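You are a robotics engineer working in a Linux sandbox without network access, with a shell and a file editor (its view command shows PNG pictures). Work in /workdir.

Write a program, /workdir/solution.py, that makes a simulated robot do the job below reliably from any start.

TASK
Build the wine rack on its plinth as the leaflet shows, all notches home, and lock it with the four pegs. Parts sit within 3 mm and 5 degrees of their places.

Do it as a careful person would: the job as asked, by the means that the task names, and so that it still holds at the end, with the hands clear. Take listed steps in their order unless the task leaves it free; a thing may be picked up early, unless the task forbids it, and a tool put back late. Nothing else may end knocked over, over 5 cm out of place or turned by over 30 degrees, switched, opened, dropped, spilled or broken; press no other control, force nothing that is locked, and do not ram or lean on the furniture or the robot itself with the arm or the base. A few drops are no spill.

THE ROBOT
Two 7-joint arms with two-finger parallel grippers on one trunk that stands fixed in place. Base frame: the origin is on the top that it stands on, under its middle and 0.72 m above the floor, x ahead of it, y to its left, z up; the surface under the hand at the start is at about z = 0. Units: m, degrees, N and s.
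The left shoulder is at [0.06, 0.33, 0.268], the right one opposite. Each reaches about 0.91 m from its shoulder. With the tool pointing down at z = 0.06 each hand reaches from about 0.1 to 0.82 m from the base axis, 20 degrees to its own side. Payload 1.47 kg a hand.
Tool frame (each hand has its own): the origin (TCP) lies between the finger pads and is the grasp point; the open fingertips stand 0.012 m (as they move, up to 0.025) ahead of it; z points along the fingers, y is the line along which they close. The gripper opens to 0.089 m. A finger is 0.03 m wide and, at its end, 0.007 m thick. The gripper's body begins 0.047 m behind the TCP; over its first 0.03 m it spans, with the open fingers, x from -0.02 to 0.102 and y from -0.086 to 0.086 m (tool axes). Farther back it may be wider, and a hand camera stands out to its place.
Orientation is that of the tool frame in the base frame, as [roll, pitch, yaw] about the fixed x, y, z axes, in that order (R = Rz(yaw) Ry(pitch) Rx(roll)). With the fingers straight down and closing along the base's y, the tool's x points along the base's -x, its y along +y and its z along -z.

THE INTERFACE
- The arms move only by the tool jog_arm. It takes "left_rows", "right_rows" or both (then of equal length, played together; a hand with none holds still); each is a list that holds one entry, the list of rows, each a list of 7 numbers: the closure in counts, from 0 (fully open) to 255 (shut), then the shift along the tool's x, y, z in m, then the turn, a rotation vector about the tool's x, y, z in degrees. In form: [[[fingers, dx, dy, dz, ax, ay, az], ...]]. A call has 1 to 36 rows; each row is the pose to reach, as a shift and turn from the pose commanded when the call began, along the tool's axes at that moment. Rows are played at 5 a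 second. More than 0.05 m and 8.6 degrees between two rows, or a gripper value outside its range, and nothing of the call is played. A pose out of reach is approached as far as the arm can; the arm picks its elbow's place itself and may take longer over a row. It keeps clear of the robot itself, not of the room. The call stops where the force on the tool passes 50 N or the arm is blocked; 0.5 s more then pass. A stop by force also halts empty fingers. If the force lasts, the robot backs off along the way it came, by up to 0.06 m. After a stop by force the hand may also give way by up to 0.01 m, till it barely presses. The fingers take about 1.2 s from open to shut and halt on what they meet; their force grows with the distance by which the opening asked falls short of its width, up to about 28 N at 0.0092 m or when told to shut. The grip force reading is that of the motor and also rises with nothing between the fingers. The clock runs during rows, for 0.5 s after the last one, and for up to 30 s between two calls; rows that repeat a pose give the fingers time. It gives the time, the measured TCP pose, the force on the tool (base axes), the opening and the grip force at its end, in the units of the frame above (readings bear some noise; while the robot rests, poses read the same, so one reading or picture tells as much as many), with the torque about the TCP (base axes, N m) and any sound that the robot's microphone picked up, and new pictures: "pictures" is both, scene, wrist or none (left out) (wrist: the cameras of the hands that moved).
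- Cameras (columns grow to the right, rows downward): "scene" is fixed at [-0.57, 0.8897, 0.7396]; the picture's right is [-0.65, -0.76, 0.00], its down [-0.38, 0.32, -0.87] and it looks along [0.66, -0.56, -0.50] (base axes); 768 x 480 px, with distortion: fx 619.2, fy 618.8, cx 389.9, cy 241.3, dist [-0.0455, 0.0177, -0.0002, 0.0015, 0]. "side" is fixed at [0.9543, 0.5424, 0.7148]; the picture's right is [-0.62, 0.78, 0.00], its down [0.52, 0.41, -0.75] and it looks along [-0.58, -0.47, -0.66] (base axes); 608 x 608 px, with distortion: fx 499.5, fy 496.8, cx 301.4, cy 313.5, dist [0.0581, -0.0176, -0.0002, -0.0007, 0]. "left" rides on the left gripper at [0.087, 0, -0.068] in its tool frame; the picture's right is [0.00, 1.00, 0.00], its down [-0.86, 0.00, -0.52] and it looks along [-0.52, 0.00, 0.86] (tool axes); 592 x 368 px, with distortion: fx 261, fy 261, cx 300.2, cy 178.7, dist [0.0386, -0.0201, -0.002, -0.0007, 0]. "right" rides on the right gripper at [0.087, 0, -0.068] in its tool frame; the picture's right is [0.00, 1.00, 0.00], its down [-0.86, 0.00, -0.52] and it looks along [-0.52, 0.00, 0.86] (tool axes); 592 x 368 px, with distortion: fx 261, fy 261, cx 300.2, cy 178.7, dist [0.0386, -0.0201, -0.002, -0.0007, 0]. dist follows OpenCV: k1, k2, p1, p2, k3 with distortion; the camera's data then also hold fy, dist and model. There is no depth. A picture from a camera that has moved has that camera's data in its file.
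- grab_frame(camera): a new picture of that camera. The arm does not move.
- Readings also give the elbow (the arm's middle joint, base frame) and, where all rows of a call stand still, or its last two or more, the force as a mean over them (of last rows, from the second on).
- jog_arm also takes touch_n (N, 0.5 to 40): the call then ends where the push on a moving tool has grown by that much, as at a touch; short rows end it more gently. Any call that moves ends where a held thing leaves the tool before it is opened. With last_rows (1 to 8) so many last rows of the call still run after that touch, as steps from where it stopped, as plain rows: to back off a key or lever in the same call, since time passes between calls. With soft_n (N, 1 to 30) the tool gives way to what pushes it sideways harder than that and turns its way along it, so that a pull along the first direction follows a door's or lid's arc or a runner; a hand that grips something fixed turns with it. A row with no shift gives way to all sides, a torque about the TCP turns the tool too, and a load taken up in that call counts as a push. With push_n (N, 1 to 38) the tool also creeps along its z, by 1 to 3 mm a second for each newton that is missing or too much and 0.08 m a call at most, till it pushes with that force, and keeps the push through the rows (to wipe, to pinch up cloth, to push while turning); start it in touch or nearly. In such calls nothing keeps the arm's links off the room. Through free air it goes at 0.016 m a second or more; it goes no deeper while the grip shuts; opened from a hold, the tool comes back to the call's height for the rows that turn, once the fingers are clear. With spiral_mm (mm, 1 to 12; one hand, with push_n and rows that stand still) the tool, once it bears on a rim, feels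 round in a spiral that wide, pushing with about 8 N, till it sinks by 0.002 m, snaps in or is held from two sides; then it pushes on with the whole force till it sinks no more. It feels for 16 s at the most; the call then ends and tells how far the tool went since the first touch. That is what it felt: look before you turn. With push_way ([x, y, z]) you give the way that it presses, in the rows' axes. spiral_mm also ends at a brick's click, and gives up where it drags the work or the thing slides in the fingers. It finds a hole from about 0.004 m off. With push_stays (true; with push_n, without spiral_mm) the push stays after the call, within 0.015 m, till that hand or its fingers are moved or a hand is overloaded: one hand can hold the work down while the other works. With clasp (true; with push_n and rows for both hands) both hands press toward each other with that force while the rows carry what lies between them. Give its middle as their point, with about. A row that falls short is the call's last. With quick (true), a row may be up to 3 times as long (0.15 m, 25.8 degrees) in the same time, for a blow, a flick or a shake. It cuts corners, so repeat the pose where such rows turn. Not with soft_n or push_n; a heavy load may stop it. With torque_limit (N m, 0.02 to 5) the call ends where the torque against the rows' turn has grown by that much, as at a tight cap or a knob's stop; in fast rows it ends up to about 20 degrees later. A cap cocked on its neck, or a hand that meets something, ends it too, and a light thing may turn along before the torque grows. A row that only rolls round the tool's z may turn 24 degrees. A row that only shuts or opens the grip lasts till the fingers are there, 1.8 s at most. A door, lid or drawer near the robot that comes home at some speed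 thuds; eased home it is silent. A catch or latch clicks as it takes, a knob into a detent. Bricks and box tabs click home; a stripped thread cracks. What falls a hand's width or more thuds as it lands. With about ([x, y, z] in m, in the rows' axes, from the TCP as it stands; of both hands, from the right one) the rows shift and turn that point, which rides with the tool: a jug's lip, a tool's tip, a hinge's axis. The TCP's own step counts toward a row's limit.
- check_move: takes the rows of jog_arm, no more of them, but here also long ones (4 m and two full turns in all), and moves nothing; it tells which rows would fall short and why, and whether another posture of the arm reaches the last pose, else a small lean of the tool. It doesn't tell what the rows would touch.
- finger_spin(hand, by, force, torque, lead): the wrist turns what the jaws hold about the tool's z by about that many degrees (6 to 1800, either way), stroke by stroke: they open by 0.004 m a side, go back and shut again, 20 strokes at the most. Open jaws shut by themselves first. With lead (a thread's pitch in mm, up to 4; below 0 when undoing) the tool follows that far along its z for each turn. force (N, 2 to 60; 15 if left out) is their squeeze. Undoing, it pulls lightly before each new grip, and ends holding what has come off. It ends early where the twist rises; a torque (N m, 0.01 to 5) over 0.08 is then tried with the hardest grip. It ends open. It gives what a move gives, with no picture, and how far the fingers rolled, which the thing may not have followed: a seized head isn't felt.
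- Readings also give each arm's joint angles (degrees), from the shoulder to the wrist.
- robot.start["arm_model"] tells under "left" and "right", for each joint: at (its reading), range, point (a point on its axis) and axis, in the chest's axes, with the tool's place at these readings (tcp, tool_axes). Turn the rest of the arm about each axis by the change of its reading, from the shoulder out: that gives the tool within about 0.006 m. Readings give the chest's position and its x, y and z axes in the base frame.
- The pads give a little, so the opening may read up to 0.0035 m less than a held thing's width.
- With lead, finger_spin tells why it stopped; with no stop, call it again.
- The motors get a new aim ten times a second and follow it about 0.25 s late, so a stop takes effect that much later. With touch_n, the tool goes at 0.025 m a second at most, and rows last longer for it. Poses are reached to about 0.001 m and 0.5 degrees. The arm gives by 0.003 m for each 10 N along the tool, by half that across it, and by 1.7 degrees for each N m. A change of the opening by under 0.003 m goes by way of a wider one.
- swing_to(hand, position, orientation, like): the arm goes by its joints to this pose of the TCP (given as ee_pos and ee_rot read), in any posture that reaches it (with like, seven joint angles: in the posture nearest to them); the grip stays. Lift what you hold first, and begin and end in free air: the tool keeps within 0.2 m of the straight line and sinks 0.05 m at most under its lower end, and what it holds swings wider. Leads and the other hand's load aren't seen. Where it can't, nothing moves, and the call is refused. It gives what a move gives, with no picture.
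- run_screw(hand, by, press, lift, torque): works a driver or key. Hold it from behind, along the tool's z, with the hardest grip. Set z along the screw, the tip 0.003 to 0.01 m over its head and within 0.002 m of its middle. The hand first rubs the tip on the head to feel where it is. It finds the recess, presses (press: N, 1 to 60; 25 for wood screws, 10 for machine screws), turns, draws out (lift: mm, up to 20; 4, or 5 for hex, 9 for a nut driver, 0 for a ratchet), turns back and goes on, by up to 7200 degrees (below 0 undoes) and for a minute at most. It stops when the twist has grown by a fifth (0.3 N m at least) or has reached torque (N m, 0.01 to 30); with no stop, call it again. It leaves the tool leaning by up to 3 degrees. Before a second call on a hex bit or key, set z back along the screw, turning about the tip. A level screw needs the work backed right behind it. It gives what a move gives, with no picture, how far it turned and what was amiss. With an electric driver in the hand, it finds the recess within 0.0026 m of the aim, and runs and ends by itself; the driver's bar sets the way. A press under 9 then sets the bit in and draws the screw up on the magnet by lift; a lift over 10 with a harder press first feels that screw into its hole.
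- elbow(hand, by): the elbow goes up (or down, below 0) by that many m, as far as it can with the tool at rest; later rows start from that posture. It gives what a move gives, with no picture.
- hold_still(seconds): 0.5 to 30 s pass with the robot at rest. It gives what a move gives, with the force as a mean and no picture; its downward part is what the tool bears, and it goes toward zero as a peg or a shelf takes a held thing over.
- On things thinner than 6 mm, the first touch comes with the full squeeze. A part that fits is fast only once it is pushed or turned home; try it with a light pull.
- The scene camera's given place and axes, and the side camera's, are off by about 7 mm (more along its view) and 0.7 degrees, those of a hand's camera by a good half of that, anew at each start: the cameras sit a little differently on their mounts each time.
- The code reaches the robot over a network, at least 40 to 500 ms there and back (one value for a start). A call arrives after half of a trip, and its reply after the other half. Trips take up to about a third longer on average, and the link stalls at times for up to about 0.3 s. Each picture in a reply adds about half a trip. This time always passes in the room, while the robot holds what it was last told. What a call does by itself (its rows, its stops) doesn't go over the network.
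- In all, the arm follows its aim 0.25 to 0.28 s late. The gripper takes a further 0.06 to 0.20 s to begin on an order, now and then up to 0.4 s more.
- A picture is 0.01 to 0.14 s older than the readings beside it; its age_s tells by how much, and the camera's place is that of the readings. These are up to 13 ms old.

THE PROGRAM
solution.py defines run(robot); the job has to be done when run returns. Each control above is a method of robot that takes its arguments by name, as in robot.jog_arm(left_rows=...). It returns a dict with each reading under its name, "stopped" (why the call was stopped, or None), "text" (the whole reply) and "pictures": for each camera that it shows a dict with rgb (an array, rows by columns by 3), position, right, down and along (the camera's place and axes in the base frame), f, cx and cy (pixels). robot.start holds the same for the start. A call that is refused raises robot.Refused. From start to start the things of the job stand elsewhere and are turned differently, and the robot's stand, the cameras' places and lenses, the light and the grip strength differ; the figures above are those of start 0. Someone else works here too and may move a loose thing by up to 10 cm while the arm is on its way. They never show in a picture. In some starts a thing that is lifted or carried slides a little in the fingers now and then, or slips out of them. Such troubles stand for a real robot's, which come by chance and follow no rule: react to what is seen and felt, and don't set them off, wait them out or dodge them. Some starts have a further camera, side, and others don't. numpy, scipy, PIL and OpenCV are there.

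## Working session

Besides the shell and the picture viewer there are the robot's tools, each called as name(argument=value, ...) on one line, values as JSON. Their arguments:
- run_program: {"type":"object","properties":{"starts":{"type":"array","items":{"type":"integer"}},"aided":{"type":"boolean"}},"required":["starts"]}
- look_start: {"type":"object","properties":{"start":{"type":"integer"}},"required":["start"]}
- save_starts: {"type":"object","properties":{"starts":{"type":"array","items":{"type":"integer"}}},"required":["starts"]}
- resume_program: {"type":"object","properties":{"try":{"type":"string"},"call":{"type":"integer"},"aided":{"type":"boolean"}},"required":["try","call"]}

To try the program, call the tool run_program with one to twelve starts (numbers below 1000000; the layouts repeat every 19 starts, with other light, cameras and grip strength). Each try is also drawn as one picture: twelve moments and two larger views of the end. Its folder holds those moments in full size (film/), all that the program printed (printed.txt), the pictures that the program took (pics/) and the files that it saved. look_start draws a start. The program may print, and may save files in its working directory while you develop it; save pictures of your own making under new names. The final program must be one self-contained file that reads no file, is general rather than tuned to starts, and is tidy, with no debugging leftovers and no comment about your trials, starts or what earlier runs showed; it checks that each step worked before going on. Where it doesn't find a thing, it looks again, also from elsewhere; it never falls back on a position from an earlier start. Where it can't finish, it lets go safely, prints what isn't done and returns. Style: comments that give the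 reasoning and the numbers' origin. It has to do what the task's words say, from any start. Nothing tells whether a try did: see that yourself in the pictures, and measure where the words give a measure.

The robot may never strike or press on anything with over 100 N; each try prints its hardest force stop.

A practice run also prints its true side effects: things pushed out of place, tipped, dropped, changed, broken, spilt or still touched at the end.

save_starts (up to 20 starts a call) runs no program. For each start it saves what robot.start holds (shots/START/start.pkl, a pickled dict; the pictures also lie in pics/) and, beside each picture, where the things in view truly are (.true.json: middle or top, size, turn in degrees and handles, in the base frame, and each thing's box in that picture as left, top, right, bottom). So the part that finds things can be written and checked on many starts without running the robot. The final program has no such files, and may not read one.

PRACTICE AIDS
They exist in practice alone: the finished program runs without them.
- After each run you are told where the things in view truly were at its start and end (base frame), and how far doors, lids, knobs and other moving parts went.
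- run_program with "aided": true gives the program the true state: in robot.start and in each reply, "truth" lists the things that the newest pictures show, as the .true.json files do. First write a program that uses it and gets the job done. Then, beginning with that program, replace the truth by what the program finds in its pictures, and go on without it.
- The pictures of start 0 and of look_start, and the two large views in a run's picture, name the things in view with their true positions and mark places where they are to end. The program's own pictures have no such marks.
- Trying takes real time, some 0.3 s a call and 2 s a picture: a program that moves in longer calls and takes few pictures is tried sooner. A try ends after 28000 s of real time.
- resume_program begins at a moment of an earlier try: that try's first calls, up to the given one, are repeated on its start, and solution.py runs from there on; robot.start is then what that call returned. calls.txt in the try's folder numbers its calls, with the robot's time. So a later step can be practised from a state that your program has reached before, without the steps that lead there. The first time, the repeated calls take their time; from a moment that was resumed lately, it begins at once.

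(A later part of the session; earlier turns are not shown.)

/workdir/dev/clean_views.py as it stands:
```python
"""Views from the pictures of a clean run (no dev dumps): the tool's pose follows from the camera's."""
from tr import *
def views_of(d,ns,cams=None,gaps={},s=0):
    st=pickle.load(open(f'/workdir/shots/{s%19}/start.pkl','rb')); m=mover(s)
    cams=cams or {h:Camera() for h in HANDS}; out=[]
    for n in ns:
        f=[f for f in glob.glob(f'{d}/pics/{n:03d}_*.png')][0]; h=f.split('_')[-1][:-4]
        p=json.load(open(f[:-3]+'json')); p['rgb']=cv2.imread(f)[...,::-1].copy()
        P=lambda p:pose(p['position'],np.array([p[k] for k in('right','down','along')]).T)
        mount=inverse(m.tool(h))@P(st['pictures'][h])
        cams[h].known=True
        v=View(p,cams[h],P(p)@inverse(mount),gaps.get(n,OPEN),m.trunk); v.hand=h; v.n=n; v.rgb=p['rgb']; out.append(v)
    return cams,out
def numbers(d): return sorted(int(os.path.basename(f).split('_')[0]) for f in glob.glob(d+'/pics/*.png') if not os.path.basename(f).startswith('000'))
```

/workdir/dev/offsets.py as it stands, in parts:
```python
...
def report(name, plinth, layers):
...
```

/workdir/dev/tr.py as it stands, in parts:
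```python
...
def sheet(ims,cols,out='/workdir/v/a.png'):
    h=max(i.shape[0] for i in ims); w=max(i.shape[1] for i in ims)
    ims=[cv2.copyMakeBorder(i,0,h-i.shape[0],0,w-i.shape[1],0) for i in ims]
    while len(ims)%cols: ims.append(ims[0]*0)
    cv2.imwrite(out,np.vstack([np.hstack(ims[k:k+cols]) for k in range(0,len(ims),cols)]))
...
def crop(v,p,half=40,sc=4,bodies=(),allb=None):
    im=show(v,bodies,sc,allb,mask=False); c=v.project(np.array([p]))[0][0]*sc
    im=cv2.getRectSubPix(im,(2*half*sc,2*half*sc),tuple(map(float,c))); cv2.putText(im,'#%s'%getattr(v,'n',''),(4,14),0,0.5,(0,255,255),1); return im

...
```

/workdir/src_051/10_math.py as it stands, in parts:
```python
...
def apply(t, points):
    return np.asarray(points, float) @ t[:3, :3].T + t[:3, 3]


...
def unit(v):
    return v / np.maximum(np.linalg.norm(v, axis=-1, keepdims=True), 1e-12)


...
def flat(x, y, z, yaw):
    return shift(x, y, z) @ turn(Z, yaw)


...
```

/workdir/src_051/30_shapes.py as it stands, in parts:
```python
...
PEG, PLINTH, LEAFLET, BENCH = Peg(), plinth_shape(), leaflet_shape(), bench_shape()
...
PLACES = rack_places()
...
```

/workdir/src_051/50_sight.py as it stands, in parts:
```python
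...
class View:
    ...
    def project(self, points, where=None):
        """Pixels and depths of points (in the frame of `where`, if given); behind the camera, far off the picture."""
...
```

run_program(starts=[155,156,157,158,159,160,161,162,163,164,165,166])

```text
start 155: the program ran to its end; ended at 1287 s after 641 calls; force stops 0; side effects: none; picture: runs/051_start155/film.png
truly, at the start (base frame, m): rack plinth middle [0.468, 0.179, 0.011], turned -164.0 degrees; notched runner middle [0.122, -0.039, 0.015], turned 97.0 degrees; notched runner middle [0.358, -0.383, 0.015], turned 47.0 degrees; scalloped rail middle [0.224, 0.54, 0.028], turned -90.0 degrees; scalloped rail middle [0.266, 0.54, 0.028], turned -90.0 degrees; side panel middle [0.469, -0.087, 0.059], turned 0.0 degrees; side panel middle [0.469, -0.139, 0.059], turned 0.0 degrees; scalloped rail middle [0.308, 0.54, 0.028], turned -90.0 degrees; scalloped rail middle [0.124, 0.605, 0.022], turned -82.0 degrees; side panel middle [0.469, -0.191, 0.059], turned 0.0 degrees; side panel middle [0.469, -0.243, 0.059], turned 0.0 degrees; scalloped rail middle [0.392, 0.54, 0.028], turned -90.0 degrees; scalloped rail middle [0.434, 0.54, 0.028], turned -90.0 degrees; dark top bar middle [0.3, -0.165, 0.023], turned -90.0 degrees; dark top bar middle [0.342, -0.165, 0.023], turned -90.0 degrees; locking peg middle [0.344, -0.014, 0.007], turned -6.0 degrees
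truly, at the end (base frame, m): rack plinth middle [0.468, 0.179, 0.011], turned -164.0 degrees; notched runner middle [0.611, 0.219, 0.028], turned 106.0 degrees; notched runner middle [0.326, 0.138, 0.028], turned 106.0 degrees; scalloped rail middle [0.486, 0.116, 0.26], turned 16.0 degrees; scalloped rail middle [0.45, 0.241, 0.152], turned 16.0 degrees; side panel middle [0.326, 0.137, 0.098], turned -74.0 degrees; side panel middle [0.611, 0.219, 0.206], turned 106.0 degrees; scalloped rail middle [0.486, 0.116, 0.152], turned 16.0 degrees; scalloped rail middle [0.45, 0.241, 0.26], turned -164.0 degrees; side panel middle [0.326, 0.138, 0.206], turned -74.0 degrees; side panel middle [0.611, 0.219, 0.098], turned -74.0 degrees; scalloped rail middle [0.451, 0.241, 0.044], turned 16.0 degrees; scalloped rail middle [0.486, 0.116, 0.044], turned -164.0 degrees; dark top bar middle [0.611, 0.219, 0.278], turned -74.0 degrees; dark top bar middle [0.326, 0.139, 0.278], turned -74.0 degrees; locking peg middle [0.593, 0.281, 0.282], turned -29.0 degrees
The rack is built and pegged.

start 156: the program ran to its end; ended at 1451 s after 775 calls; force stops 0; side effects: none; picture: runs/051_start156/film.png
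truly, at the start (base frame, m): rack plinth middle [0.464, -0.048, 0.011], turned -28.0 degrees; notched runner middle [0.475, -0.527, 0.015], turned 163.0 degrees; notched runner middle [0.094, -0.243, 0.015], turned -168.0 degrees; scalloped rail middle [0.204, 0.284, 0.029], turned -95.0 degrees; scalloped rail middle [0.266, 0.34, 0.028], turned -90.0 degrees; side panel middle [0.469, -0.287, 0.059], turned 0.0 degrees; side panel middle [0.469, -0.339, 0.059], turned 0.0 degrees; scalloped rail middle [0.308, 0.34, 0.028], turned -90.0 degrees; scalloped rail middle [0.35, 0.34, 0.028], turned -90.0 degrees; side panel middle [0.469, -0.391, 0.059], turned 0.0 degrees; side panel middle [0.469, -0.443, 0.059], turned 0.0 degrees; scalloped rail middle [0.392, 0.34, 0.028], turned -90.0 degrees; scalloped rail middle [0.434, 0.34, 0.028], turned -90.0 degrees; dark top bar middle [0.3, -0.365, 0.023], turned -90.0 degrees; dark top bar middle [0.196, -0.496, 0.017], turned -30.0 degrees; locking peg middle [0.479, 0.172, 0.007], turned -22.0 degrees
truly, at the end (base frame, m): rack plinth middle [0.464, -0.048, 0.011], turned -28.0 degrees; notched runner middle [0.595, -0.118, 0.028], turned -118.0 degrees; notched runner middle [0.333, 0.021, 0.028], turned -118.0 degrees; scalloped rail middle [0.495, 0.009, 0.26], turned -28.0 degrees; scalloped rail middle [0.434, -0.106, 0.152], turned -28.0 degrees; side panel middle [0.333, 0.021, 0.098], turned 62.0 degrees; side panel middle [0.595, -0.118, 0.098], turned 62.0 degrees; scalloped rail middle [0.495, 0.009, 0.152], turned -28.0 degrees; scalloped rail middle [0.495, 0.009, 0.044], turned -28.0 degrees; side panel middle [0.595, -0.118, 0.206], turned -118.0 degrees; side panel middle [0.334, 0.021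, 0.206], turned 62.0 degrees; scalloped rail middle [0.434, -0.106, 0.044], turned -28.0 degrees; scalloped rail middle [0.434, -0.105, 0.26], turned -28.0 degrees; dark top bar middle [0.334, 0.022, 0.278], turned 62.0 degrees; dark top bar middle [0.595, -0.117, 0.278], turned -118.0 degrees; locking peg middle [0.626, -0.059, 0.282], turned -12.0 degrees
Setback: the rail at (0.204, 0.283, 0.029) is caught on something
The rack is built and pegged.

start 157: the program ran to its end; ended at 1259 s after 716 calls; force stops 0; side effects: none; picture: runs/051_start157/film.png
truly, at the start (base frame, m): rack plinth middle [0.363, 0.14, 0.011], turned -90.0 degrees; notched runner middle [0.566, -0.305, 0.015], turned -177.0 degrees; notched runner middle [0.258, -0.165, 0.021], turned -90.0 degrees; scalloped rail middle [0.224, 0.54, 0.028], turned -90.0 degrees; scalloped rail middle [0.266, 0.54, 0.028], turned -90.0 degrees; side panel middle [0.469, -0.087, 0.059], turned 0.0 degrees; side panel middle [0.469, -0.139, 0.059], turned 0.0 degrees; scalloped rail middle [0.308, 0.54, 0.028], turned -90.0 degrees; scalloped rail middle [0.35, 0.54, 0.028], turned -90.0 degrees; side panel middle [0.469, -0.191, 0.059], turned 0.0 degrees; side panel middle [0.469, -0.243, 0.059], turned 0.0 degrees; scalloped rail middle [0.392, 0.54, 0.028], turned -90.0 degrees; scalloped rail middle [0.434, 0.54, 0.028], turned -90.0 degrees; dark top bar middle [0.3, -0.165, 0.023], turned -90.0 degrees; dark top bar middle [0.123, -0.085, 0.017], turned 96.0 degrees; locking peg middle [0.015, 0.443, 0.007], turned 50.0 degrees
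truly, at the end (base frame, m): rack plinth middle [0.363, 0.14, 0.011], turned -90.0 degrees; notched runner middle [0.363, 0.288, 0.028], turned 0.0 degrees; notched runner middle [0.361, -0.008, 0.028], turned 180.0 degrees; scalloped rail middle [0.297, 0.14, 0.26], turned 90.0 degrees; scalloped rail middle [0.427, 0.139, 0.26], turned -90.0 degrees; side panel middle [0.361, -0.008, 0.098], turned 180.0 degrees; side panel middle [0.363, 0.288, 0.206], turned 0.0 degrees; scalloped rail middle [0.296, 0.14, 0.152], turned 90.0 degrees; scalloped rail middle [0.297, 0.14, 0.044], turned 90.0 degrees; side panel middle [0.361, -0.008, 0.206], turned 180.0 degrees; side panel middle [0.362, 0.288, 0.098], turned 0.0 degrees; scalloped rail middle [0.427, 0.139, 0.044], turned -90.0 degrees; scalloped rail middle [0.426, 0.139, 0.152], turned 90.0 degrees; dark top bar middle [0.363, 0.288, 0.278], turned 180.0 degrees; dark top bar middle [0.361, -0.008, 0.278], turned 0.0 degrees; locking peg middle [0.427, -0.009, 0.282], turned -76.0 degrees
The rack is built and pegged.

start 158: the program ran to its end; ended at 1159 s after 741 calls; force stops 0; side effects: none; picture: runs/051_start158/film.png
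truly, at the start (base frame, m): rack plinth middle [0.536, 0.134, 0.011], turned -175.0 degrees; notched runner middle [0.867, 0.416, 0.018], turned -36.0 degrees; notched runner middle [0.717, 0.607, 0.015], turned 6.0 degrees; scalloped rail middle [0.776, -0.24, 0.028], turned 90.0 degrees; scalloped rail middle [0.734, -0.24, 0.028], turned 90.0 degrees; side panel middle [0.531, 0.387, 0.059], turned 180.0 degrees; side panel middle [0.531, 0.439, 0.059], turned 180.0 degrees; scalloped rail middle [0.692, -0.24, 0.028], turned 90.0 degrees; scalloped rail middle [0.65, -0.24, 0.028], turned 90.0 degrees; side panel middle [0.531, 0.491, 0.059], turned 180.0 degrees; side panel middle [0.531, 0.543, 0.059], turned 180.0 degrees; scalloped rail middle [0.608, -0.24, 0.028], turned 90.0 degrees; scalloped rail middle [0.566, -0.24, 0.028], turned 90.0 degrees; dark top bar middle [0.7, 0.465, 0.023], turned 90.0 degrees; dark top bar middle [0.528, 0.316, 0.017], turned 8.0 degrees; locking peg middle [0.754, 0.267, 0.007], turned -163.0 degrees
truly, at the end (base frame, m): rack plinth middle [0.536, 0.134, 0.011], turned -175.0 degrees; notched runner middle [0.389, 0.122, 0.028], turned -85.0 degrees; notched runner middle [0.684, 0.147, 0.028], turned -85.0 degrees; scalloped rail middle [0.531, 0.199, 0.044], turned 5.0 degrees; scalloped rail middle [0.531, 0.199, 0.26], turned -175.0 degrees; side panel middle [0.389, 0.121, 0.206], turned -85.0 degrees; side panel middle [0.684, 0.147, 0.206], turned -85.0 degrees; scalloped rail middle [0.542, 0.069, 0.26], turned -175.0 degrees; scalloped rail middle [0.542, 0.07, 0.152], turned 5.0 degrees; side panel middle [0.684, 0.148, 0.098], turned 95.0 degrees; side panel middle [0.389, 0.122, 0.098], turned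 -85.0 degrees; scalloped rail middle [0.531, 0.2, 0.152], turned -175.0 degrees; scalloped rail middle [0.542, 0.07, 0.044], turned 5.0 degrees; dark top bar middle [0.389, 0.121, 0.278], turned 95.0 degrees; dark top bar middle [0.684, 0.147, 0.278], turned 95.0 degrees; locking peg middle [0.677, 0.211, 0.282], turned 139.0 degrees
Setback: the top bar at (0.526, 0.242, 0.474) slipped out of the left hand
Setback: the top bar at (0.684, 0.148, 0.278) is not where it was
The rack is built and pegged.

start 159: the program ran to its end; ended at 1139 s after 639 calls; force stops 0; side effects: none; picture: runs/051_start159/film.png
truly, at the start (base frame, m): rack plinth middle [0.51, 0.142, 0.011], turned 92.0 degrees; notched runner middle [0.73, 0.455, 0.02], turned -177.0 degrees; notched runner middle [0.824, 0.255, 0.015], turned 121.0 degrees; scalloped rail middle [0.676, -0.24, 0.028], turned 90.0 degrees; scalloped rail middle [0.634, -0.24, 0.028], turned 90.0 degrees; side panel middle [0.431, 0.387, 0.059], turned 180.0 degrees; side panel middle [0.431, 0.439, 0.059], turned 180.0 degrees; scalloped rail middle [0.592, -0.24, 0.028], turned 90.0 degrees; scalloped rail middle [0.55, -0.24, 0.028], turned 90.0 degrees; side panel middle [0.431, 0.491, 0.059], turned 180.0 degrees; side panel middle [0.431, 0.543, 0.059], turned 180.0 degrees; scalloped rail middle [0.508, -0.24, 0.028], turned 90.0 degrees; scalloped rail middle [0.466, -0.24, 0.028], turned 90.0 degrees; dark top bar middle [0.6, 0.465, 0.023], turned 90.0 degrees; dark top bar middle [0.649, 0.633, 0.017], turned 177.0 degrees; locking peg middle [0.802, -0.203, 0.007], turned -134.0 degrees
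truly, at the end (base frame, m): rack plinth middle [0.51, 0.142, 0.011], turned 92.0 degrees; notched runner middle [0.504, 0.289, 0.028], turned -178.0 degrees; notched runner middle [0.516, -0.007, 0.028], turned -178.0 degrees; scalloped rail middle [0.574, 0.144, 0.152], turned -88.0 degrees; scalloped rail middle [0.574, 0.144, 0.26], turned -88.0 degrees; side panel middle [0.515, -0.007, 0.098], turned -178.0 degrees; side panel middle [0.504, 0.289, 0.206], turned -178.0 degrees; scalloped rail middle [0.444, 0.139, 0.26], turned -88.0 degrees; scalloped rail middle [0.444, 0.139, 0.152], turned 92.0 degrees; side panel middle [0.515, -0.007, 0.206], turned -178.0 degrees; side panel middle [0.504, 0.289, 0.098], turned -178.0 degrees; scalloped rail middle [0.445, 0.139, 0.044], turned -88.0 degrees; scalloped rail middle [0.575, 0.143, 0.044], turned -88.0 degrees; dark top bar middle [0.504, 0.289, 0.278], turned -178.0 degrees; dark top bar middle [0.515, -0.006, 0.278], turned -178.0 degrees; locking peg middle [0.45, -0.008, 0.282], turned 47.0 degrees
The rack is built and pegged.

start 160: the program ran to its end; ended at 1240 s after 730 calls; force stops 0; side effects: none; picture: runs/051_start160/film.png
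truly, at the start (base frame, m): rack plinth middle [0.544, 0.135, 0.011], turned 92.0 degrees; notched runner middle [0.842, 0.315, 0.015], turned 101.0 degrees; notched runner middle [0.741, 0.463, 0.015], turned 80.0 degrees; scalloped rail middle [0.814, -0.218, 0.022], turned 53.0 degrees; scalloped rail middle [0.634, -0.24, 0.028], turned 90.0 degrees; side panel middle [0.431, 0.387, 0.059], turned 180.0 degrees; side panel middle [0.431, 0.439, 0.059], turned 180.0 degrees; scalloped rail middle [0.592, -0.24, 0.028], turned 90.0 degrees; scalloped rail middle [0.55, -0.24, 0.028], turned 90.0 degrees; side panel middle [0.431, 0.491, 0.059], turned 180.0 degrees; side panel middle [0.431, 0.543, 0.059], turned 180.0 degrees; scalloped rail middle [0.508, -0.24, 0.028], turned 90.0 degrees; scalloped rail middle [0.466, -0.24, 0.028], turned 90.0 degrees; dark top bar middle [0.6, 0.465, 0.023], turned 90.0 degrees; dark top bar middle [0.376, 0.676, 0.017], turned 160.0 degrees; locking peg middle [0.787, 0.102, 0.007], turned -17.0 degrees
truly, at the end (base frame, m): rack plinth middle [0.544, 0.135, 0.011], turned 92.0 degrees; notched runner middle [0.55, -0.013, 0.028], turned 2.0 degrees; notched runner middle [0.54, 0.283, 0.028], turned -178.0 degrees; scalloped rail middle [0.61, 0.137, 0.26], turned 92.0 degrees; scalloped rail middle [0.48, 0.132, 0.044], turned -88.0 degrees; side panel middle [0.55, -0.014, 0.098], turned -178.0 degrees; side panel middle [0.551, -0.014, 0.206], turned -178.0 degrees; scalloped rail middle [0.48, 0.132, 0.152], turned -88.0 degrees; scalloped rail middle [0.48, 0.132, 0.26], turned -88.0 degrees; side panel middle [0.539, 0.282, 0.206], turned -178.0 degrees; side panel middle [0.54, 0.282, 0.098], turned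 2.0 degrees; scalloped rail middle [0.61, 0.137, 0.152], turned 92.0 degrees; scalloped rail middle [0.61, 0.137, 0.044], turned 92.0 degrees; dark top bar middle [0.551, -0.013, 0.278], turned -178.0 degrees; dark top bar middle [0.539, 0.283, 0.278], turned 2.0 degrees; locking peg middle [0.486, -0.015, 0.282], turned 2.0 degrees
The rack is built and pegged.

start 161: the program ran to its end; ended at 1015 s after 637 calls; force stops 0; side effects: none; picture: runs/051_start161/film.png
truly, at the start (base frame, m): rack plinth middle [0.321, 0.161, 0.011], turned -95.0 degrees; notched runner middle [0.642, 0.527, 0.02], turned -90.0 degrees; notched runner middle [0.577, 0.171, 0.015], turned 11.0 degrees; scalloped rail middle [0.676, -0.24, 0.028], turned 90.0 degrees; scalloped rail middle [0.819, -0.152, 0.022], turned 112.0 degrees; side panel middle [0.431, 0.387, 0.059], turned 180.0 degrees; side panel middle [0.431, 0.439, 0.059], turned 180.0 degrees; scalloped rail middle [0.592, -0.24, 0.028], turned 90.0 degrees; scalloped rail middle [0.55, -0.24, 0.028], turned 90.0 degrees; side panel middle [0.431, 0.491, 0.059], turned 180.0 degrees; side panel middle [0.431, 0.543, 0.059], turned 180.0 degrees; scalloped rail middle [0.413, -0.303, 0.022], turned -89.0 degrees; scalloped rail middle [0.466, -0.24, 0.028], turned 90.0 degrees; dark top bar middle [0.817, 0.308, 0.017], turned -77.0 degrees; dark top bar middle [0.557, 0.531, 0.022], turned 92.0 degrees; locking peg middle [0.659, 0.296, 0.007], turned -22.0 degrees
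truly, at the end (base frame, m): rack plinth middle [0.32, 0.161, 0.011], turned -95.0 degrees; notched runner middle [0.307, 0.014, 0.028], turned 175.0 degrees; notched runner middle [0.334, 0.309, 0.028], turned -5.0 degrees; scalloped rail middle [0.255, 0.167, 0.152], turned 85.0 degrees; scalloped rail middle [0.384, 0.155, 0.26], turned 85.0 degrees; side panel middle [0.333, 0.308, 0.206], turned 175.0 degrees; side panel middle [0.334, 0.309, 0.098], turned 175.0 degrees; scalloped rail middle [0.255, 0.168, 0.044], turned 85.0 degrees; scalloped rail middle [0.384, 0.155, 0.152], turned 85.0 degrees; side panel middle [0.306, 0.014, 0.206], turned -5.0 degrees; side panel middle [0.306, 0.014, 0.098], turned 175.0 degrees; scalloped rail middle [0.255, 0.167, 0.26], turned -95.0 degrees; scalloped rail middle [0.385, 0.155, 0.044], turned 85.0 degrees; dark top bar middle [0.306, 0.014, 0.278], turned 175.0 degrees; dark top bar middle [0.334, 0.309, 0.278], turned 175.0 degrees; locking peg middle [0.269, 0.315, 0.282], turned -48.0 degrees
Setback: no free way for the right arm
The rack is built and pegged.

start 162: the program ran to its end; ended at 1460 s after 844 calls; force stops 0; side effects: none; picture: runs/051_start162/film.png
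truly, at the start (base frame, m): rack plinth middle [0.534, -0.142, 0.011], turned 177.0 degrees; notched runner middle [0.171, -0.263, 0.015], turned -1.0 degrees; notched runner middle [0.258, -0.465, 0.021], turned -90.0 degrees; scalloped rail middle [0.224, 0.24, 0.028], turned -90.0 degrees; scalloped rail middle [0.266, 0.24, 0.028], turned -90.0 degrees; side panel middle [0.469, -0.387, 0.059], turned 0.0 degrees; side panel middle [0.469, -0.439, 0.059], turned 0.0 degrees; scalloped rail middle [0.308, 0.24, 0.028], turned -90.0 degrees; scalloped rail middle [0.35, 0.24, 0.028], turned -90.0 degrees; side panel middle [0.469, -0.491, 0.059], turned 0.0 degrees; side panel middle [0.469, -0.543, 0.059], turned 0.0 degrees; scalloped rail middle [0.392, 0.24, 0.028], turned -90.0 degrees; scalloped rail middle [0.434, 0.24, 0.028], turned -90.0 degrees; dark top bar middle [0.3, -0.465, 0.023], turned -90.0 degrees; dark top bar middle [0.342, -0.465, 0.023], turned -90.0 degrees; locking peg middle [0.153, 0.208, 0.007], turned -34.0 degrees
truly, at the end (base frame, m): rack plinth middle [0.534, -0.142, 0.011], turned 177.0 degrees; notched runner middle [0.682, -0.151, 0.028], turned -93.0 degrees; notched runner middle [0.387, -0.133, 0.028], turned 87.0 degrees; scalloped rail middle [0.539, -0.077, 0.26], turned 177.0 degrees; scalloped rail middle [0.531, -0.207, 0.26], turned 177.0 degrees; side panel middle [0.682, -0.151, 0.098], turned 87.0 degrees; side panel middle [0.387, -0.133, 0.098], turned -93.0 degrees; scalloped rail middle [0.531, -0.207, 0.152], turned 177.0 degrees; scalloped rail middle [0.531, -0.207, 0.044], turned 177.0 degrees; side panel middle [0.683, -0.15, 0.206], turned 87.0 degrees; side panel middle [0.387, -0.133,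 0.206], turned -93.0 degrees; scalloped rail middle [0.538, -0.077, 0.152], turned -3.0 degrees; scalloped rail middle [0.538, -0.077, 0.044], turned -3.0 degrees; dark top bar middle [0.683, -0.151, 0.278], turned -93.0 degrees; dark top bar middle [0.388, -0.134, 0.278], turned 87.0 degrees; locking peg middle [0.679, -0.216, 0.282], turned -168.0 degrees
Setback: the side panel at (0.525, -0.512, 0.318) slipped out of the right hand
Setback: the fingers did not shut on the side panel at (0.638, -0.616, 0.006)
Setback: the side panel has swung in the fingers
The rack is built and pegged.

start 163: the program ran to its end; ended at 1237 s after 677 calls; force stops 0; side effects: none; picture: runs/051_start163/film.png
truly, at the start (base frame, m): rack plinth middle [0.427, 0.157, 0.011], turned 6.0 degrees; notched runner middle [0.684, 0.465, 0.021], turned 90.0 degrees; notched runner middle [0.642, 0.465, 0.021], turned 90.0 degrees; scalloped rail middle [0.676, -0.24, 0.028], turned 90.0 degrees; scalloped rail middle [0.634, -0.24, 0.028], turned 90.0 degrees; side panel middle [0.431, 0.387, 0.059], turned 180.0 degrees; side panel middle [0.431, 0.439, 0.059], turned 180.0 degrees; scalloped rail middle [0.854, -0.196, 0.022], turned -84.0 degrees; scalloped rail middle [0.55, -0.24, 0.028], turned 90.0 degrees; side panel middle [0.431, 0.491, 0.059], turned 180.0 degrees; side panel middle [0.431, 0.543, 0.059], turned 180.0 degrees; scalloped rail middle [0.413, -0.303, 0.022], turned 96.0 degrees; scalloped rail middle [0.466, -0.24, 0.028], turned 90.0 degrees; dark top bar middle [0.776, 0.265, 0.017], turned 84.0 degrees; dark top bar middle [0.422, 0.645, 0.017], turned 138.0 degrees; locking peg middle [0.715, 0.122, 0.007], turned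 17.0 degrees
truly, at the end (base frame, m): rack plinth middle [0.427, 0.157, 0.011], turned 6.0 degrees; notched runner middle [0.28, 0.141, 0.028], turned 96.0 degrees; notched runner middle [0.574, 0.172, 0.028], turned -84.0 degrees; scalloped rail middle [0.42, 0.222, 0.152], turned -174.0 degrees; scalloped rail middle [0.434, 0.093, 0.26], turned -174.0 degrees; side panel middle [0.28, 0.141, 0.098], turned -84.0 degrees; side panel middle [0.574, 0.173, 0.206], turned 96.0 degrees; scalloped rail middle [0.42, 0.222, 0.26], turned 6.0 degrees; scalloped rail middle [0.434, 0.092, 0.152], turned 6.0 degrees; side panel middle [0.28, 0.141, 0.206], turned 96.0 degrees; side panel middle [0.574, 0.173, 0.098], turned -84.0 degrees; scalloped rail middle [0.421, 0.221, 0.044], turned 6.0 degrees; scalloped rail middle [0.434, 0.092, 0.044], turned 6.0 degrees; dark top bar middle [0.574, 0.173, 0.278], turned -84.0 degrees; dark top bar middle [0.279, 0.142, 0.278], turned -84.0 degrees; locking peg middle [0.286, 0.077, 0.282], turned -97.0 degrees
The rack is built and pegged.

start 164: the program ran to its end; ended at 1252 s after 713 calls; force stops 0; side effects: none; picture: runs/051_start164/film.png
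truly, at the start (base frame, m): rack plinth middle [0.542, 0.134, 0.011], turned 88.0 degrees; notched runner middle [0.684, 0.465, 0.021], turned 90.0 degrees; notched runner middle [0.539, 0.622, 0.015], turned 24.0 degrees; scalloped rail middle [0.676, -0.24, 0.028], turned 90.0 degrees; scalloped rail middle [0.634, -0.24, 0.028], turned 90.0 degrees; side panel middle [0.431, 0.387, 0.059], turned 180.0 degrees; side panel middle [0.431, 0.439, 0.059], turned 180.0 degrees; scalloped rail middle [0.807, -0.045, 0.022], turned -84.0 degrees; scalloped rail middle [0.55, -0.24, 0.028], turned 90.0 degrees; side panel middle [0.431, 0.491, 0.059], turned 180.0 degrees; side panel middle [0.431, 0.543, 0.059], turned 180.0 degrees; scalloped rail middle [0.508, -0.24, 0.028], turned 90.0 degrees; scalloped rail middle [0.466, -0.24, 0.028], turned 90.0 degrees; dark top bar middle [0.6, 0.465, 0.023], turned 90.0 degrees; dark top bar middle [0.774, 0.488, 0.017], turned -76.0 degrees; locking peg middle [0.708, 0.166, 0.025], turned 73.0 degrees
truly, at the end (base frame, m): rack plinth middle [0.542, 0.134, 0.011], turned 88.0 degrees; notched runner middle [0.547, 0.282, 0.028], turned -2.0 degrees; notched runner middle [0.537, -0.014, 0.028], turned -2.0 degrees; scalloped rail middle [0.607, 0.131, 0.152], turned -92.0 degrees; scalloped rail middle [0.477, 0.136, 0.26], turned -92.0 degrees; side panel middle [0.536, -0.014, 0.098], turned 178.0 degrees; side panel middle [0.547, 0.281, 0.206], turned 178.0 degrees; scalloped rail middle [0.607, 0.131, 0.26], turned -92.0 degrees; scalloped rail middle [0.477, 0.136, 0.152], turned -92.0 degrees; side panel middle [0.536, -0.015, 0.206], turned 178.0 degrees; side panel middle [0.547, 0.281, 0.098], turned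 178.0 degrees; scalloped rail middle [0.477, 0.136, 0.044], turned -92.0 degrees; scalloped rail middle [0.607, 0.131, 0.044], turned -92.0 degrees; dark top bar middle [0.547, 0.281, 0.278], turned -2.0 degrees; dark top bar middle [0.536, -0.014, 0.278], turned -2.0 degrees; locking peg middle [0.601, -0.016, 0.282], turned -17.0 degrees
The rack is built and pegged.

start 165: the program ran to its end; ended at 1155 s after 767 calls; force stops 0; side effects: none; picture: runs/051_start165/film.png
truly, at the start (base frame, m): rack plinth middle [0.399, 0.134, 0.011], turned -89.0 degrees; notched runner middle [0.216, -0.165, 0.021], turned -90.0 degrees; notched runner middle [0.127, -0.154, 0.015], turned 118.0 degrees; scalloped rail middle [0.224, 0.54, 0.028], turned -90.0 degrees; scalloped rail middle [0.068, 0.603, 0.022], turned -102.0 degrees; side panel middle [0.469, -0.087, 0.059], turned 0.0 degrees; side panel middle [0.469, -0.139, 0.059], turned 0.0 degrees; scalloped rail middle [0.308, 0.54, 0.028], turned -90.0 degrees; scalloped rail middle [0.35, 0.54, 0.028], turned -90.0 degrees; side panel middle [0.469, -0.191, 0.059], turned 0.0 degrees; side panel middle [0.469, -0.243, 0.059], turned 0.0 degrees; scalloped rail middle [0.392, 0.54, 0.028], turned -90.0 degrees; scalloped rail middle [0.485, 0.513, 0.022], turned 93.0 degrees; dark top bar middle [0.3, -0.165, 0.023], turned -90.0 degrees; dark top bar middle [0.355, -0.337, 0.017], turned 179.0 degrees; locking peg middle [0.11, -0.02, 0.007], turned 121.0 degrees
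truly, at the end (base frame, m): rack plinth middle [0.398, 0.133, 0.011], turned -89.0 degrees; notched runner middle [0.397, 0.281, 0.028], turned 1.0 degrees; notched runner middle [0.4, -0.015, 0.028], turned -179.0 degrees; scalloped rail middle [0.334, 0.132, 0.26], turned 91.0 degrees; scalloped rail middle [0.464, 0.133, 0.26], turned -89.0 degrees; side panel middle [0.4, -0.016, 0.206], turned -179.0 degrees; side panel middle [0.397, 0.281, 0.098], turned 1.0 degrees; scalloped rail middle [0.463, 0.133, 0.152], turned 91.0 degrees; scalloped rail middle [0.333, 0.132, 0.152], turned 91.0 degrees; side panel middle [0.397, 0.28, 0.206], turned -179.0 degrees; side panel middle [0.399, -0.015, 0.098], turned 1.0 degrees; scalloped rail middle [0.333, 0.132, 0.044], turned 91.0 degrees; scalloped rail middle [0.463, 0.134, 0.044], turned -89.0 degrees; dark top bar middle [0.401, -0.016, 0.278], turned 0.0 degrees; dark top bar middle [0.397, 0.281, 0.278], turned -179.0 degrees; locking peg middle [0.462, 0.281, 0.282], turned -138.0 degrees
Setback: the side panel at (0.468, -0.191, 0.100) slipped out of the left hand
The rack is built and pegged.

start 166: the program ran to its end; ended at 1082 s after 721 calls; force stops 0; side effects: none; picture: runs/051_start166/film.png
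truly, at the start (base frame, m): rack plinth middle [0.404, 0.146, 0.011], turned 25.0 degrees; notched runner middle [0.684, 0.465, 0.021], turned 90.0 degrees; notched runner middle [0.642, 0.465, 0.021], turned 90.0 degrees; scalloped rail middle [0.676, -0.24, 0.028], turned 90.0 degrees; scalloped rail middle [0.634, -0.24, 0.028], turned 90.0 degrees; side panel middle [0.431, 0.387, 0.059], turned 180.0 degrees; side panel middle [0.431, 0.439, 0.059], turned 180.0 degrees; scalloped rail middle [0.592, -0.24, 0.028], turned 90.0 degrees; scalloped rail middle [0.415, -0.228, 0.022], turned -94.0 degrees; side panel middle [0.431, 0.491, 0.059], turned 180.0 degrees; side panel middle [0.431, 0.543, 0.059], turned 180.0 degrees; scalloped rail middle [0.508, -0.24, 0.028], turned 90.0 degrees; scalloped rail middle [0.466, -0.24, 0.028], turned 90.0 degrees; dark top bar middle [0.8, 0.375, 0.017], turned -149.0 degrees; dark top bar middle [0.823, 0.214, 0.017], turned 164.0 degrees; locking peg middle [0.675, 0.022, 0.007], turned -29.0 degrees
truly, at the end (base frame, m): rack plinth middle [0.404, 0.146, 0.011], turned 25.0 degrees; notched runner middle [0.539, 0.208, 0.028], turned 115.0 degrees; notched runner middle [0.27, 0.085, 0.028], turned -65.0 degrees; scalloped rail middle [0.433, 0.088, 0.152], turned 25.0 degrees; scalloped rail middle [0.433, 0.088, 0.26], turned 25.0 degrees; side panel middle [0.54, 0.208, 0.098], turned 115.0 degrees; side panel middle [0.271, 0.085, 0.206], turned 115.0 degrees; scalloped rail middle [0.378, 0.206, 0.26], turned -155.0 degrees; scalloped rail middle [0.378, 0.206, 0.044], turned -155.0 degrees; side panel middle [0.54, 0.208, 0.206], turned -65.0 degrees; side panel middle [0.271, 0.085, 0.098], turned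 115.0 degrees; scalloped rail middle [0.378, 0.206, 0.152], turned -155.0 degrees; scalloped rail middle [0.432, 0.087, 0.044], turned -155.0 degrees; dark top bar middle [0.271, 0.085, 0.278], turned 115.0 degrees; dark top bar middle [0.54, 0.209, 0.278], turned -66.0 degrees; locking peg middle [0.298, 0.026, 0.282], turned -111.0 degrees
The rack is built and pegged.
```

```bash
cd /workdir; cat dev/offsets.py | head -40; head -c 1200 dev/off49.py; echo; cat dev/pegs48.py
```

```text
"""Offsets of the parts from their places on the plinth, from true end positions (mm, rounded to 1)."""
import numpy as np
def report(name, plinth, layers):
    # the plinth's yaw is taken from the runners and lowest rails, which its grooves hold within 0.5 mm
    p=np.array(plinth,float); L=[None if l is None else np.array(l,float).reshape(2,2) for l in layers]
    first=next(l for l in L[0::2] if l is not None)
    u=first[1]-first[0]; u/=np.linalg.norm(u); v=np.array([-u[1],u[0]])
    out=[]; worst=0
    for k,l in enumerate(L):
        if l is None: out.append('     --    '); continue
        q=np.c_[(l-p)@u,(l-p)@v]
        nominal=np.c_[np.zeros(2),65*np.sign(q[:,1])] if k%2 else np.c_[148*np.sign(q[:,0]),np.zeros(2)]
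        d=q-nominal; worst=max(worst,np.linalg.norm(d,axis=1).max())
        out.append('(%+.1f,%+.1f)'%tuple(d.mean(0)))
    print(name,' '.join(out),'top %.1f worst part %.1f'%(np.linalg.norm(d.mean(0)),worst))
if __name__=='__main__':
  D={107:((542,134),[(537,-14,548,282),(478,136,608,132),(537,-14,548,282),(478,136,608,131),(538,-15,549,281),(479,136,609,131),(539,-15,549,281)]),
  108:((399,133),[(402,-15,398,281),(465,134,335,132),(402,-15,398,281),(466,133,336,131),(403,-16,399,280),(466,133,336,131),(403,-16,400,280)]),
  109:((404,146),[(270,84,538,208),(377,205,431,87),(270,84,538,209),(377,205,432,87),(270,84,538,208),(377,205,432,87),(270,84,539,208)]),
  110:((508,-204),[(360,-200,656,-206),(510,-138,507,-268),(361,-200,657,-205),(510,-137,507,-267),(360,-199,656,-204),(509,-137,507,-267),(360,-200,656,-204)]),
  111:((536,150),[(536,2,536,298),(471,150,601,150),(536,1,536,298),(471,149,601,150),(536,1,536,297),(471,149,601,150),(536,2,535,298)]),
  112:((513,-281),[(377,-223,649,-341),(539,-222,487,-341),(378,-222,649,-341),(540,-222,487,-341),(378,-222,649,-341),(539,-222,488,-341),(378,-223,649,-341)]),
  113:((443,-164),[(298,-194,588,-134),(456,-227,430,-100),(298,-193,588,-133),(456,-227,430,-99),(298,-193,588,-133),(456,-226,429,-99),(298,-192,588,-132)]),
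  114:((380,-30),[(380,-178,380,118),(445,-29,315,-30),(381,-177,380,119),(445,-29,315,-29),(381,-176,380,120),(445,-28,315,-29),(381,-176,380,120)]),
  115:((415,192),[(272,228,558,155),(399,129,431,255),(272,229,559,155),(400,129,431,255),(272,228,559,155),(400,128,432,254),(273,228,560,155)]),
  116:((488,-180),[None,(516,-238,461,-120),None,(516,-238,461,-120),(354,-241,623,-116),(516,-237,461,-119),(354,-241,623,-116)]),
  117:((468,179),[None,(486,115,450,240),(326,136,610,218),(486,115,450,240),(326,136,610,219),(486,115,450,239),(326,135,610,218)]),
  118:((464,-48),[(334,22,595,-117),(434,-105,495,10),(334,22,595,-116),(434,-105,495,10),(334,22,595,-116),(434,-105,495,10),(335,22,596,-117)])}
  for s,(p,l) in D.items(): report(s,p,l)
from offsets import report
D={143:((535,-142),[(683,-151,387,-133),(532,-207,539,-77),(388,-133,683,-150),(532,-206,540,-77),(684,-150,388,-134),(532,-207,540,-77),(684,-151,388,-134)]),
144:((427,157),[(574,173,279,142),(419,222,433,93),(279,142,573,173),(419,222,433,93),(279,142,573,173),(433,93,419,222),(574,172,279,141)]),
146:((399,133),[(398,281,402,-15),(335,132,465,134),(399,281,402,-15),(336,132,466,134),(398,281,403,-15),(465,134,335,132),(402,-15,397,280)]),
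147:((404,146),[(269,85,538,209),(376,206,431,88),(538,209,269,85),(430,88,376,206),(269,85,538,208),(430,87,376,206),(269,85,538,208)]),
148:((508,-204),[(656,-206,361,-201),(508,-268,510,-138),(361,-200,657,-206),(507,-268,510,-138),(361,-200,657,-206),(510,-138,508,-268),(361,-201,656,-207)]),
149:((536,150),[(537,297,536,1),(602,149,472,149),(537,1,537,297),(472,149,602,149),(537,297,537,1),(472,149,602,149),(537,297,537,1)]),
150:((513,-281),[(649,-340,377,-222),(487,-340,539,-221),(649,-339,378,-221),(488,-340,540,-221),(650,-340,378,-221),(488,-340,540,-221),(649,-340,378,-222)]),
151:((443,-165),[(298,-195,588,-135),(430,-101,456,-229),(298,-195,588,-135),(429,-101,456,-228),(298,-195,587,-135),(456,-228,430,
from clean_views import *
import sys
run=sys.argv[1]; P=eval(sys.argv[2])
ims=[]
for s,(x,y,yaw) in P.items():
    d=f'/workdir/runs/{run}_start{s}'; T=flat(x/1000,y/1000,0,yaw)
    cams,vs=views_of(d,numbers(d)[-4:],s=s)
    heads=np.array([apply(T@p.slot,0.005*Z) for p in PLACES if p.shape is PEG])
    row=[]
    for h in heads:
        ok=[v for v in vs if (lambda q:20<q[0]<570 and 15<q[1]<230)(v.project(h[None])[0][0])] or vs
        v=min(ok,key=lambda v:np.linalg.norm(v.eye-h))
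        im=crop(v,h,20,4); cv2.putText(im,str(s),(4,154),0,0.5,(255,255,255),1); row.append(im)
    ims.append(np.hstack(row+[np.zeros((160,20,3),np.uint8)]))
sheet(ims,2)
```

```bash
cd /workdir/dev; cat > off51.py <<'EOF'
from offsets import report
D={155:((468,179),[(611,219,326,138),(451,241,486,116),(326,137,611,219),(450,241,486,116),(611,219,326,138),(486,116,450,241),(611,219,326,139)]),
156:((464,-48),[(595,-118,333,21),(495,9,434,-106),(333,21,595,-118),(434,-106,495,9),(595,-118,334,21),(495,9,434,-105),(334,22,595,-117)]),
157:((363,140),[(363,288,361,-8),(297,140,427,139),(361,-8,362,288),(296,140,426,139),(363,288,361,-8),(297,140,427,139),(363,288,361,-8)]),
158:((536,134),[(389,122,684,147),(531,199,542,70),(684,148,389,122),(542,70,531,200),(389,121,684,147),(531,199,542,69),(389,121,684,147)]),
159:((510,142),[(504,289,516,-7),(445,139,575,143),(515,-7,504,289),(574,144,444,139),(504,289,515,-7),(574,144,444,139),(504,289,515,-6)]),
160:((544,135),[(550,-13,540,283),(480,132,610,137),(550,-14,540,282),(480,132,610,137),(551,-14,539,282),(610,137,480,132),(551,-13,539,283)]),
161:((320,161),[(307,14,334,309),(255,168,385,155),(334,309,306,14),(255,167,384,155),(333,308,306,14),(384,155,255,167),(306,14,334,309)]),
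162:((534,-142),[(682,-151,387,-133),(531,-207,538,-77),(682,-151,387,-133),(531,-207,538,-77),(683,-150,387,-133),(539,-77,531,-207),(683,-151,388,-134)]),
163:((427,157),[(280,141,574,172),(421,221,434,92),(280,141,574,173),(420,222,434,92),(574,173,280,141),(434,93,420,222),(574,173,279,142)]),
164:((542,134),[(547,282,537,-14),(477,136,607,131),(536,-14,547,281),(607,131,477,136),(547,281,536,-15),(477,136,607,131),(547,281,536,-14)]),
165:((398,133),[(397,281,400,-15),(333,132,463,134),(397,281,399,-15),(463,133,333,132),(400,-16,397,280),(334,132,464,133),(401,-16,397,281)]),
166:((404,146),[(539,208,270,85),(378,206,432,87),(540,208,271,85),(433,88,378,206),(271,85,540,208),(433,88,378,206),(271,85,540,209)])}
for s,(p,l) in D.items(): report(s,p,l)
EOF
python3 off51.py; python3 pegs48.py 051 "{155:(468,179,-164),156:(464,-48,-28),157:(363,140,-90),158:(536,134,-175),159:(510,142,92),160:(544,135,92),161:(320,161,-95),162:(534,-142,177),163:(427,157,6),164:(542,134,88),165:(398,133,-89),166:(404,146,25)}"
```

```text
155 (-0.3,+0.6) (-0.3,+0.6) (-0.2,+1.1) (+0.1,+0.5) (-0.3,+0.6) (+0.1,+0.5) (-0.5,+0.1) top 0.5 worst part 1.6
156 (-0.2,+0.4) (-0.7,+0.2) (-0.2,+0.4) (-0.7,+0.2) (-0.7,+0.2) (-0.4,-0.2) (-0.2,-0.7) top 0.7 worst part 1.0
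157 (+0.0,-1.0) (+0.5,-1.0) (+0.0,-1.5) (+0.5,-2.0) (+0.0,-1.0) (+0.5,-1.0) (+0.0,-1.0) top 1.0 worst part 2.1
158 (+0.5,+0.5) (+0.5,+0.5) (+0.6,+1.0) (+0.6,+1.0) (+0.5,-0.0) (+0.5,-0.0) (+0.5,-0.0) top 0.5 worst part 1.6
159 (+1.0,-0.0) (+1.0,-0.0) (+1.0,-0.5) (+0.5,-1.0) (+1.0,-0.5) (+0.5,-1.0) (+0.5,-0.5) top 0.7 worst part 1.6
160 (-0.0,-1.0) (-0.5,-1.0) (-1.0,-1.0) (-0.5,-1.0) (-1.0,-1.0) (-0.5,-1.0) (-0.0,-1.0) top 1.0 worst part 2.3
161 (+0.5,-0.5) (+0.5,+0.0) (+0.5,+0.0) (-0.0,+0.5) (-0.0,+0.5) (-0.0,+0.5) (+0.5,+0.0) top 0.5 worst part 1.1
162 (-0.5,-0.0) (-0.5,-0.0) (-0.5,-0.0) (-0.5,-0.0) (-1.0,-0.6) (-1.0,-0.1) (-1.5,+0.4) top 1.6 worst part 2.0
163 (-0.1,-0.5) (+0.4,-0.5) (+0.0,+0.0) (+0.0,+0.0) (+0.0,+0.0) (+0.1,+0.5) (-0.4,+0.5) top 0.7 worst part 1.0
164 (+0.0,+0.0) (+0.5,+0.0) (+0.5,-0.5) (+0.5,+0.0) (+1.0,-0.5) (+0.5,+0.0) (+0.5,-0.5) top 0.7 worst part 1.5
165 (+0.0,+0.5) (+0.0,+0.0) (+0.0,+0.0) (+0.5,-0.0) (+1.0,+0.5) (+0.5,+1.0) (+0.5,+1.0) top 1.1 worst part 1.8
166 (-0.7,-0.2) (-1.1,-0.0) (-1.6,+0.2) (-1.8,-0.3) (-1.6,+0.2) (-1.8,-0.3) (-1.8,-0.3) top 1.8 worst part 2.3
```

View /workdir/v/a.png

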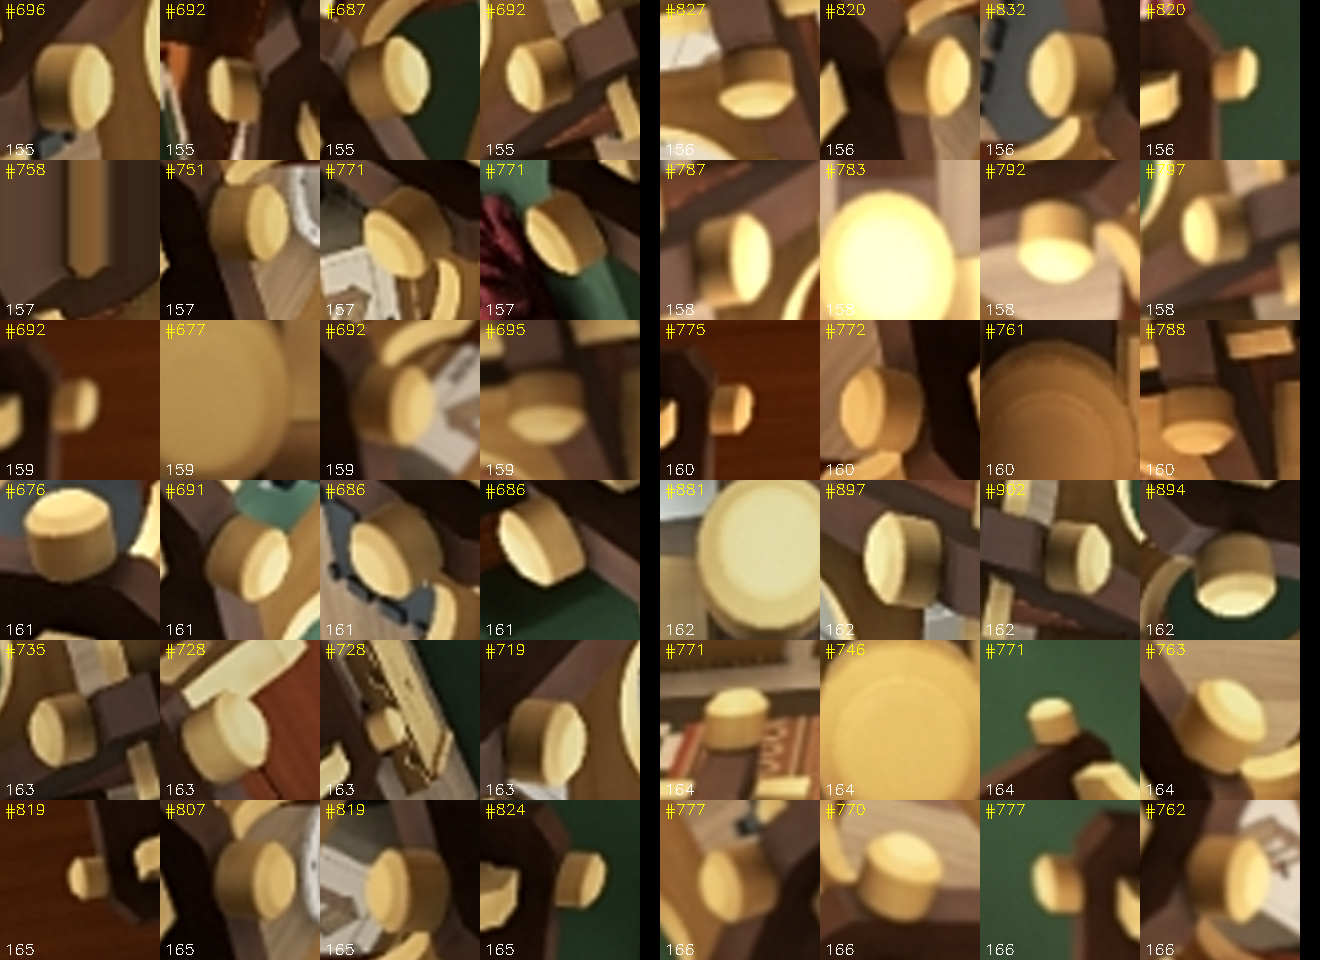

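```bash
cd /workdir/dev; cat > pegs51.py <<'EOF'
from clean_views import *
import sys
run=sys.argv[1]; P=eval(sys.argv[2])
ims=[]
for s,(x,y,yaw) in P.items():
    d=f'/workdir/runs/{run}_start{s}'; T=flat(x/1000,y/1000,0,yaw)
    cams,vs=views_of(d,numbers(d)[-5:],s=s)
    heads=np.array([apply(T@p.slot,0.005*Z) for p in PLACES if p.shape is PEG])
    row=[]
    for h in heads:
        ok=[v for v in vs if unit(v.eye-h)[2]<0.8 and np.linalg.norm(v.eye-h)>0.2 and (lambda q:10<q[0]<582 and 8<q[1]<300)(v.project(h[None])[0][0])] or vs
        v=min(ok,key=lambda v:np.linalg.norm(v.eye-h)+(v.project(h[None])[0][0][1]>230))
        im=crop(v,h,20,4); cv2.putText(im,str(s),(4,154),0,0.5,(255,255,255),1); row.append(im)
    ims.append(np.hstack(row+[np.zeros((160,20,3),np.uint8)]))
sheet(ims,2)
EOF
python3 pegs51.py 051 "{157:(363,140,-90),158:(536,134,-175),159:(510,142,92),160:(544,135,92),162:(534,-142,177),164:(542,134,88)}"
```

```text
(no output)
```

View /workdir/v/a.png

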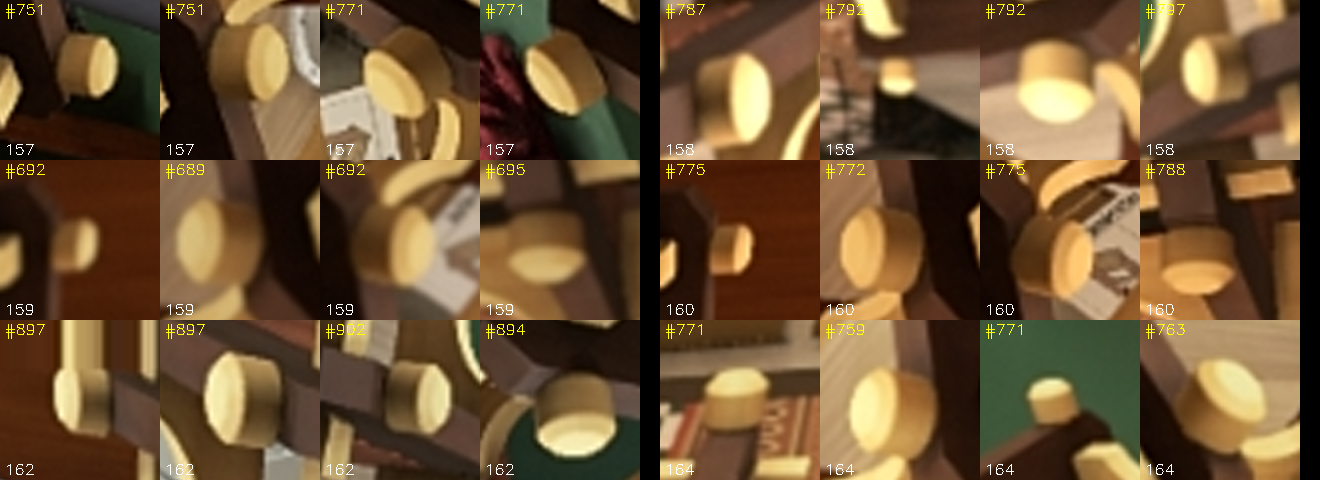

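```bash
cd /workdir; cmp solution.py dev/final_051.py
```

```text
(no output)
```

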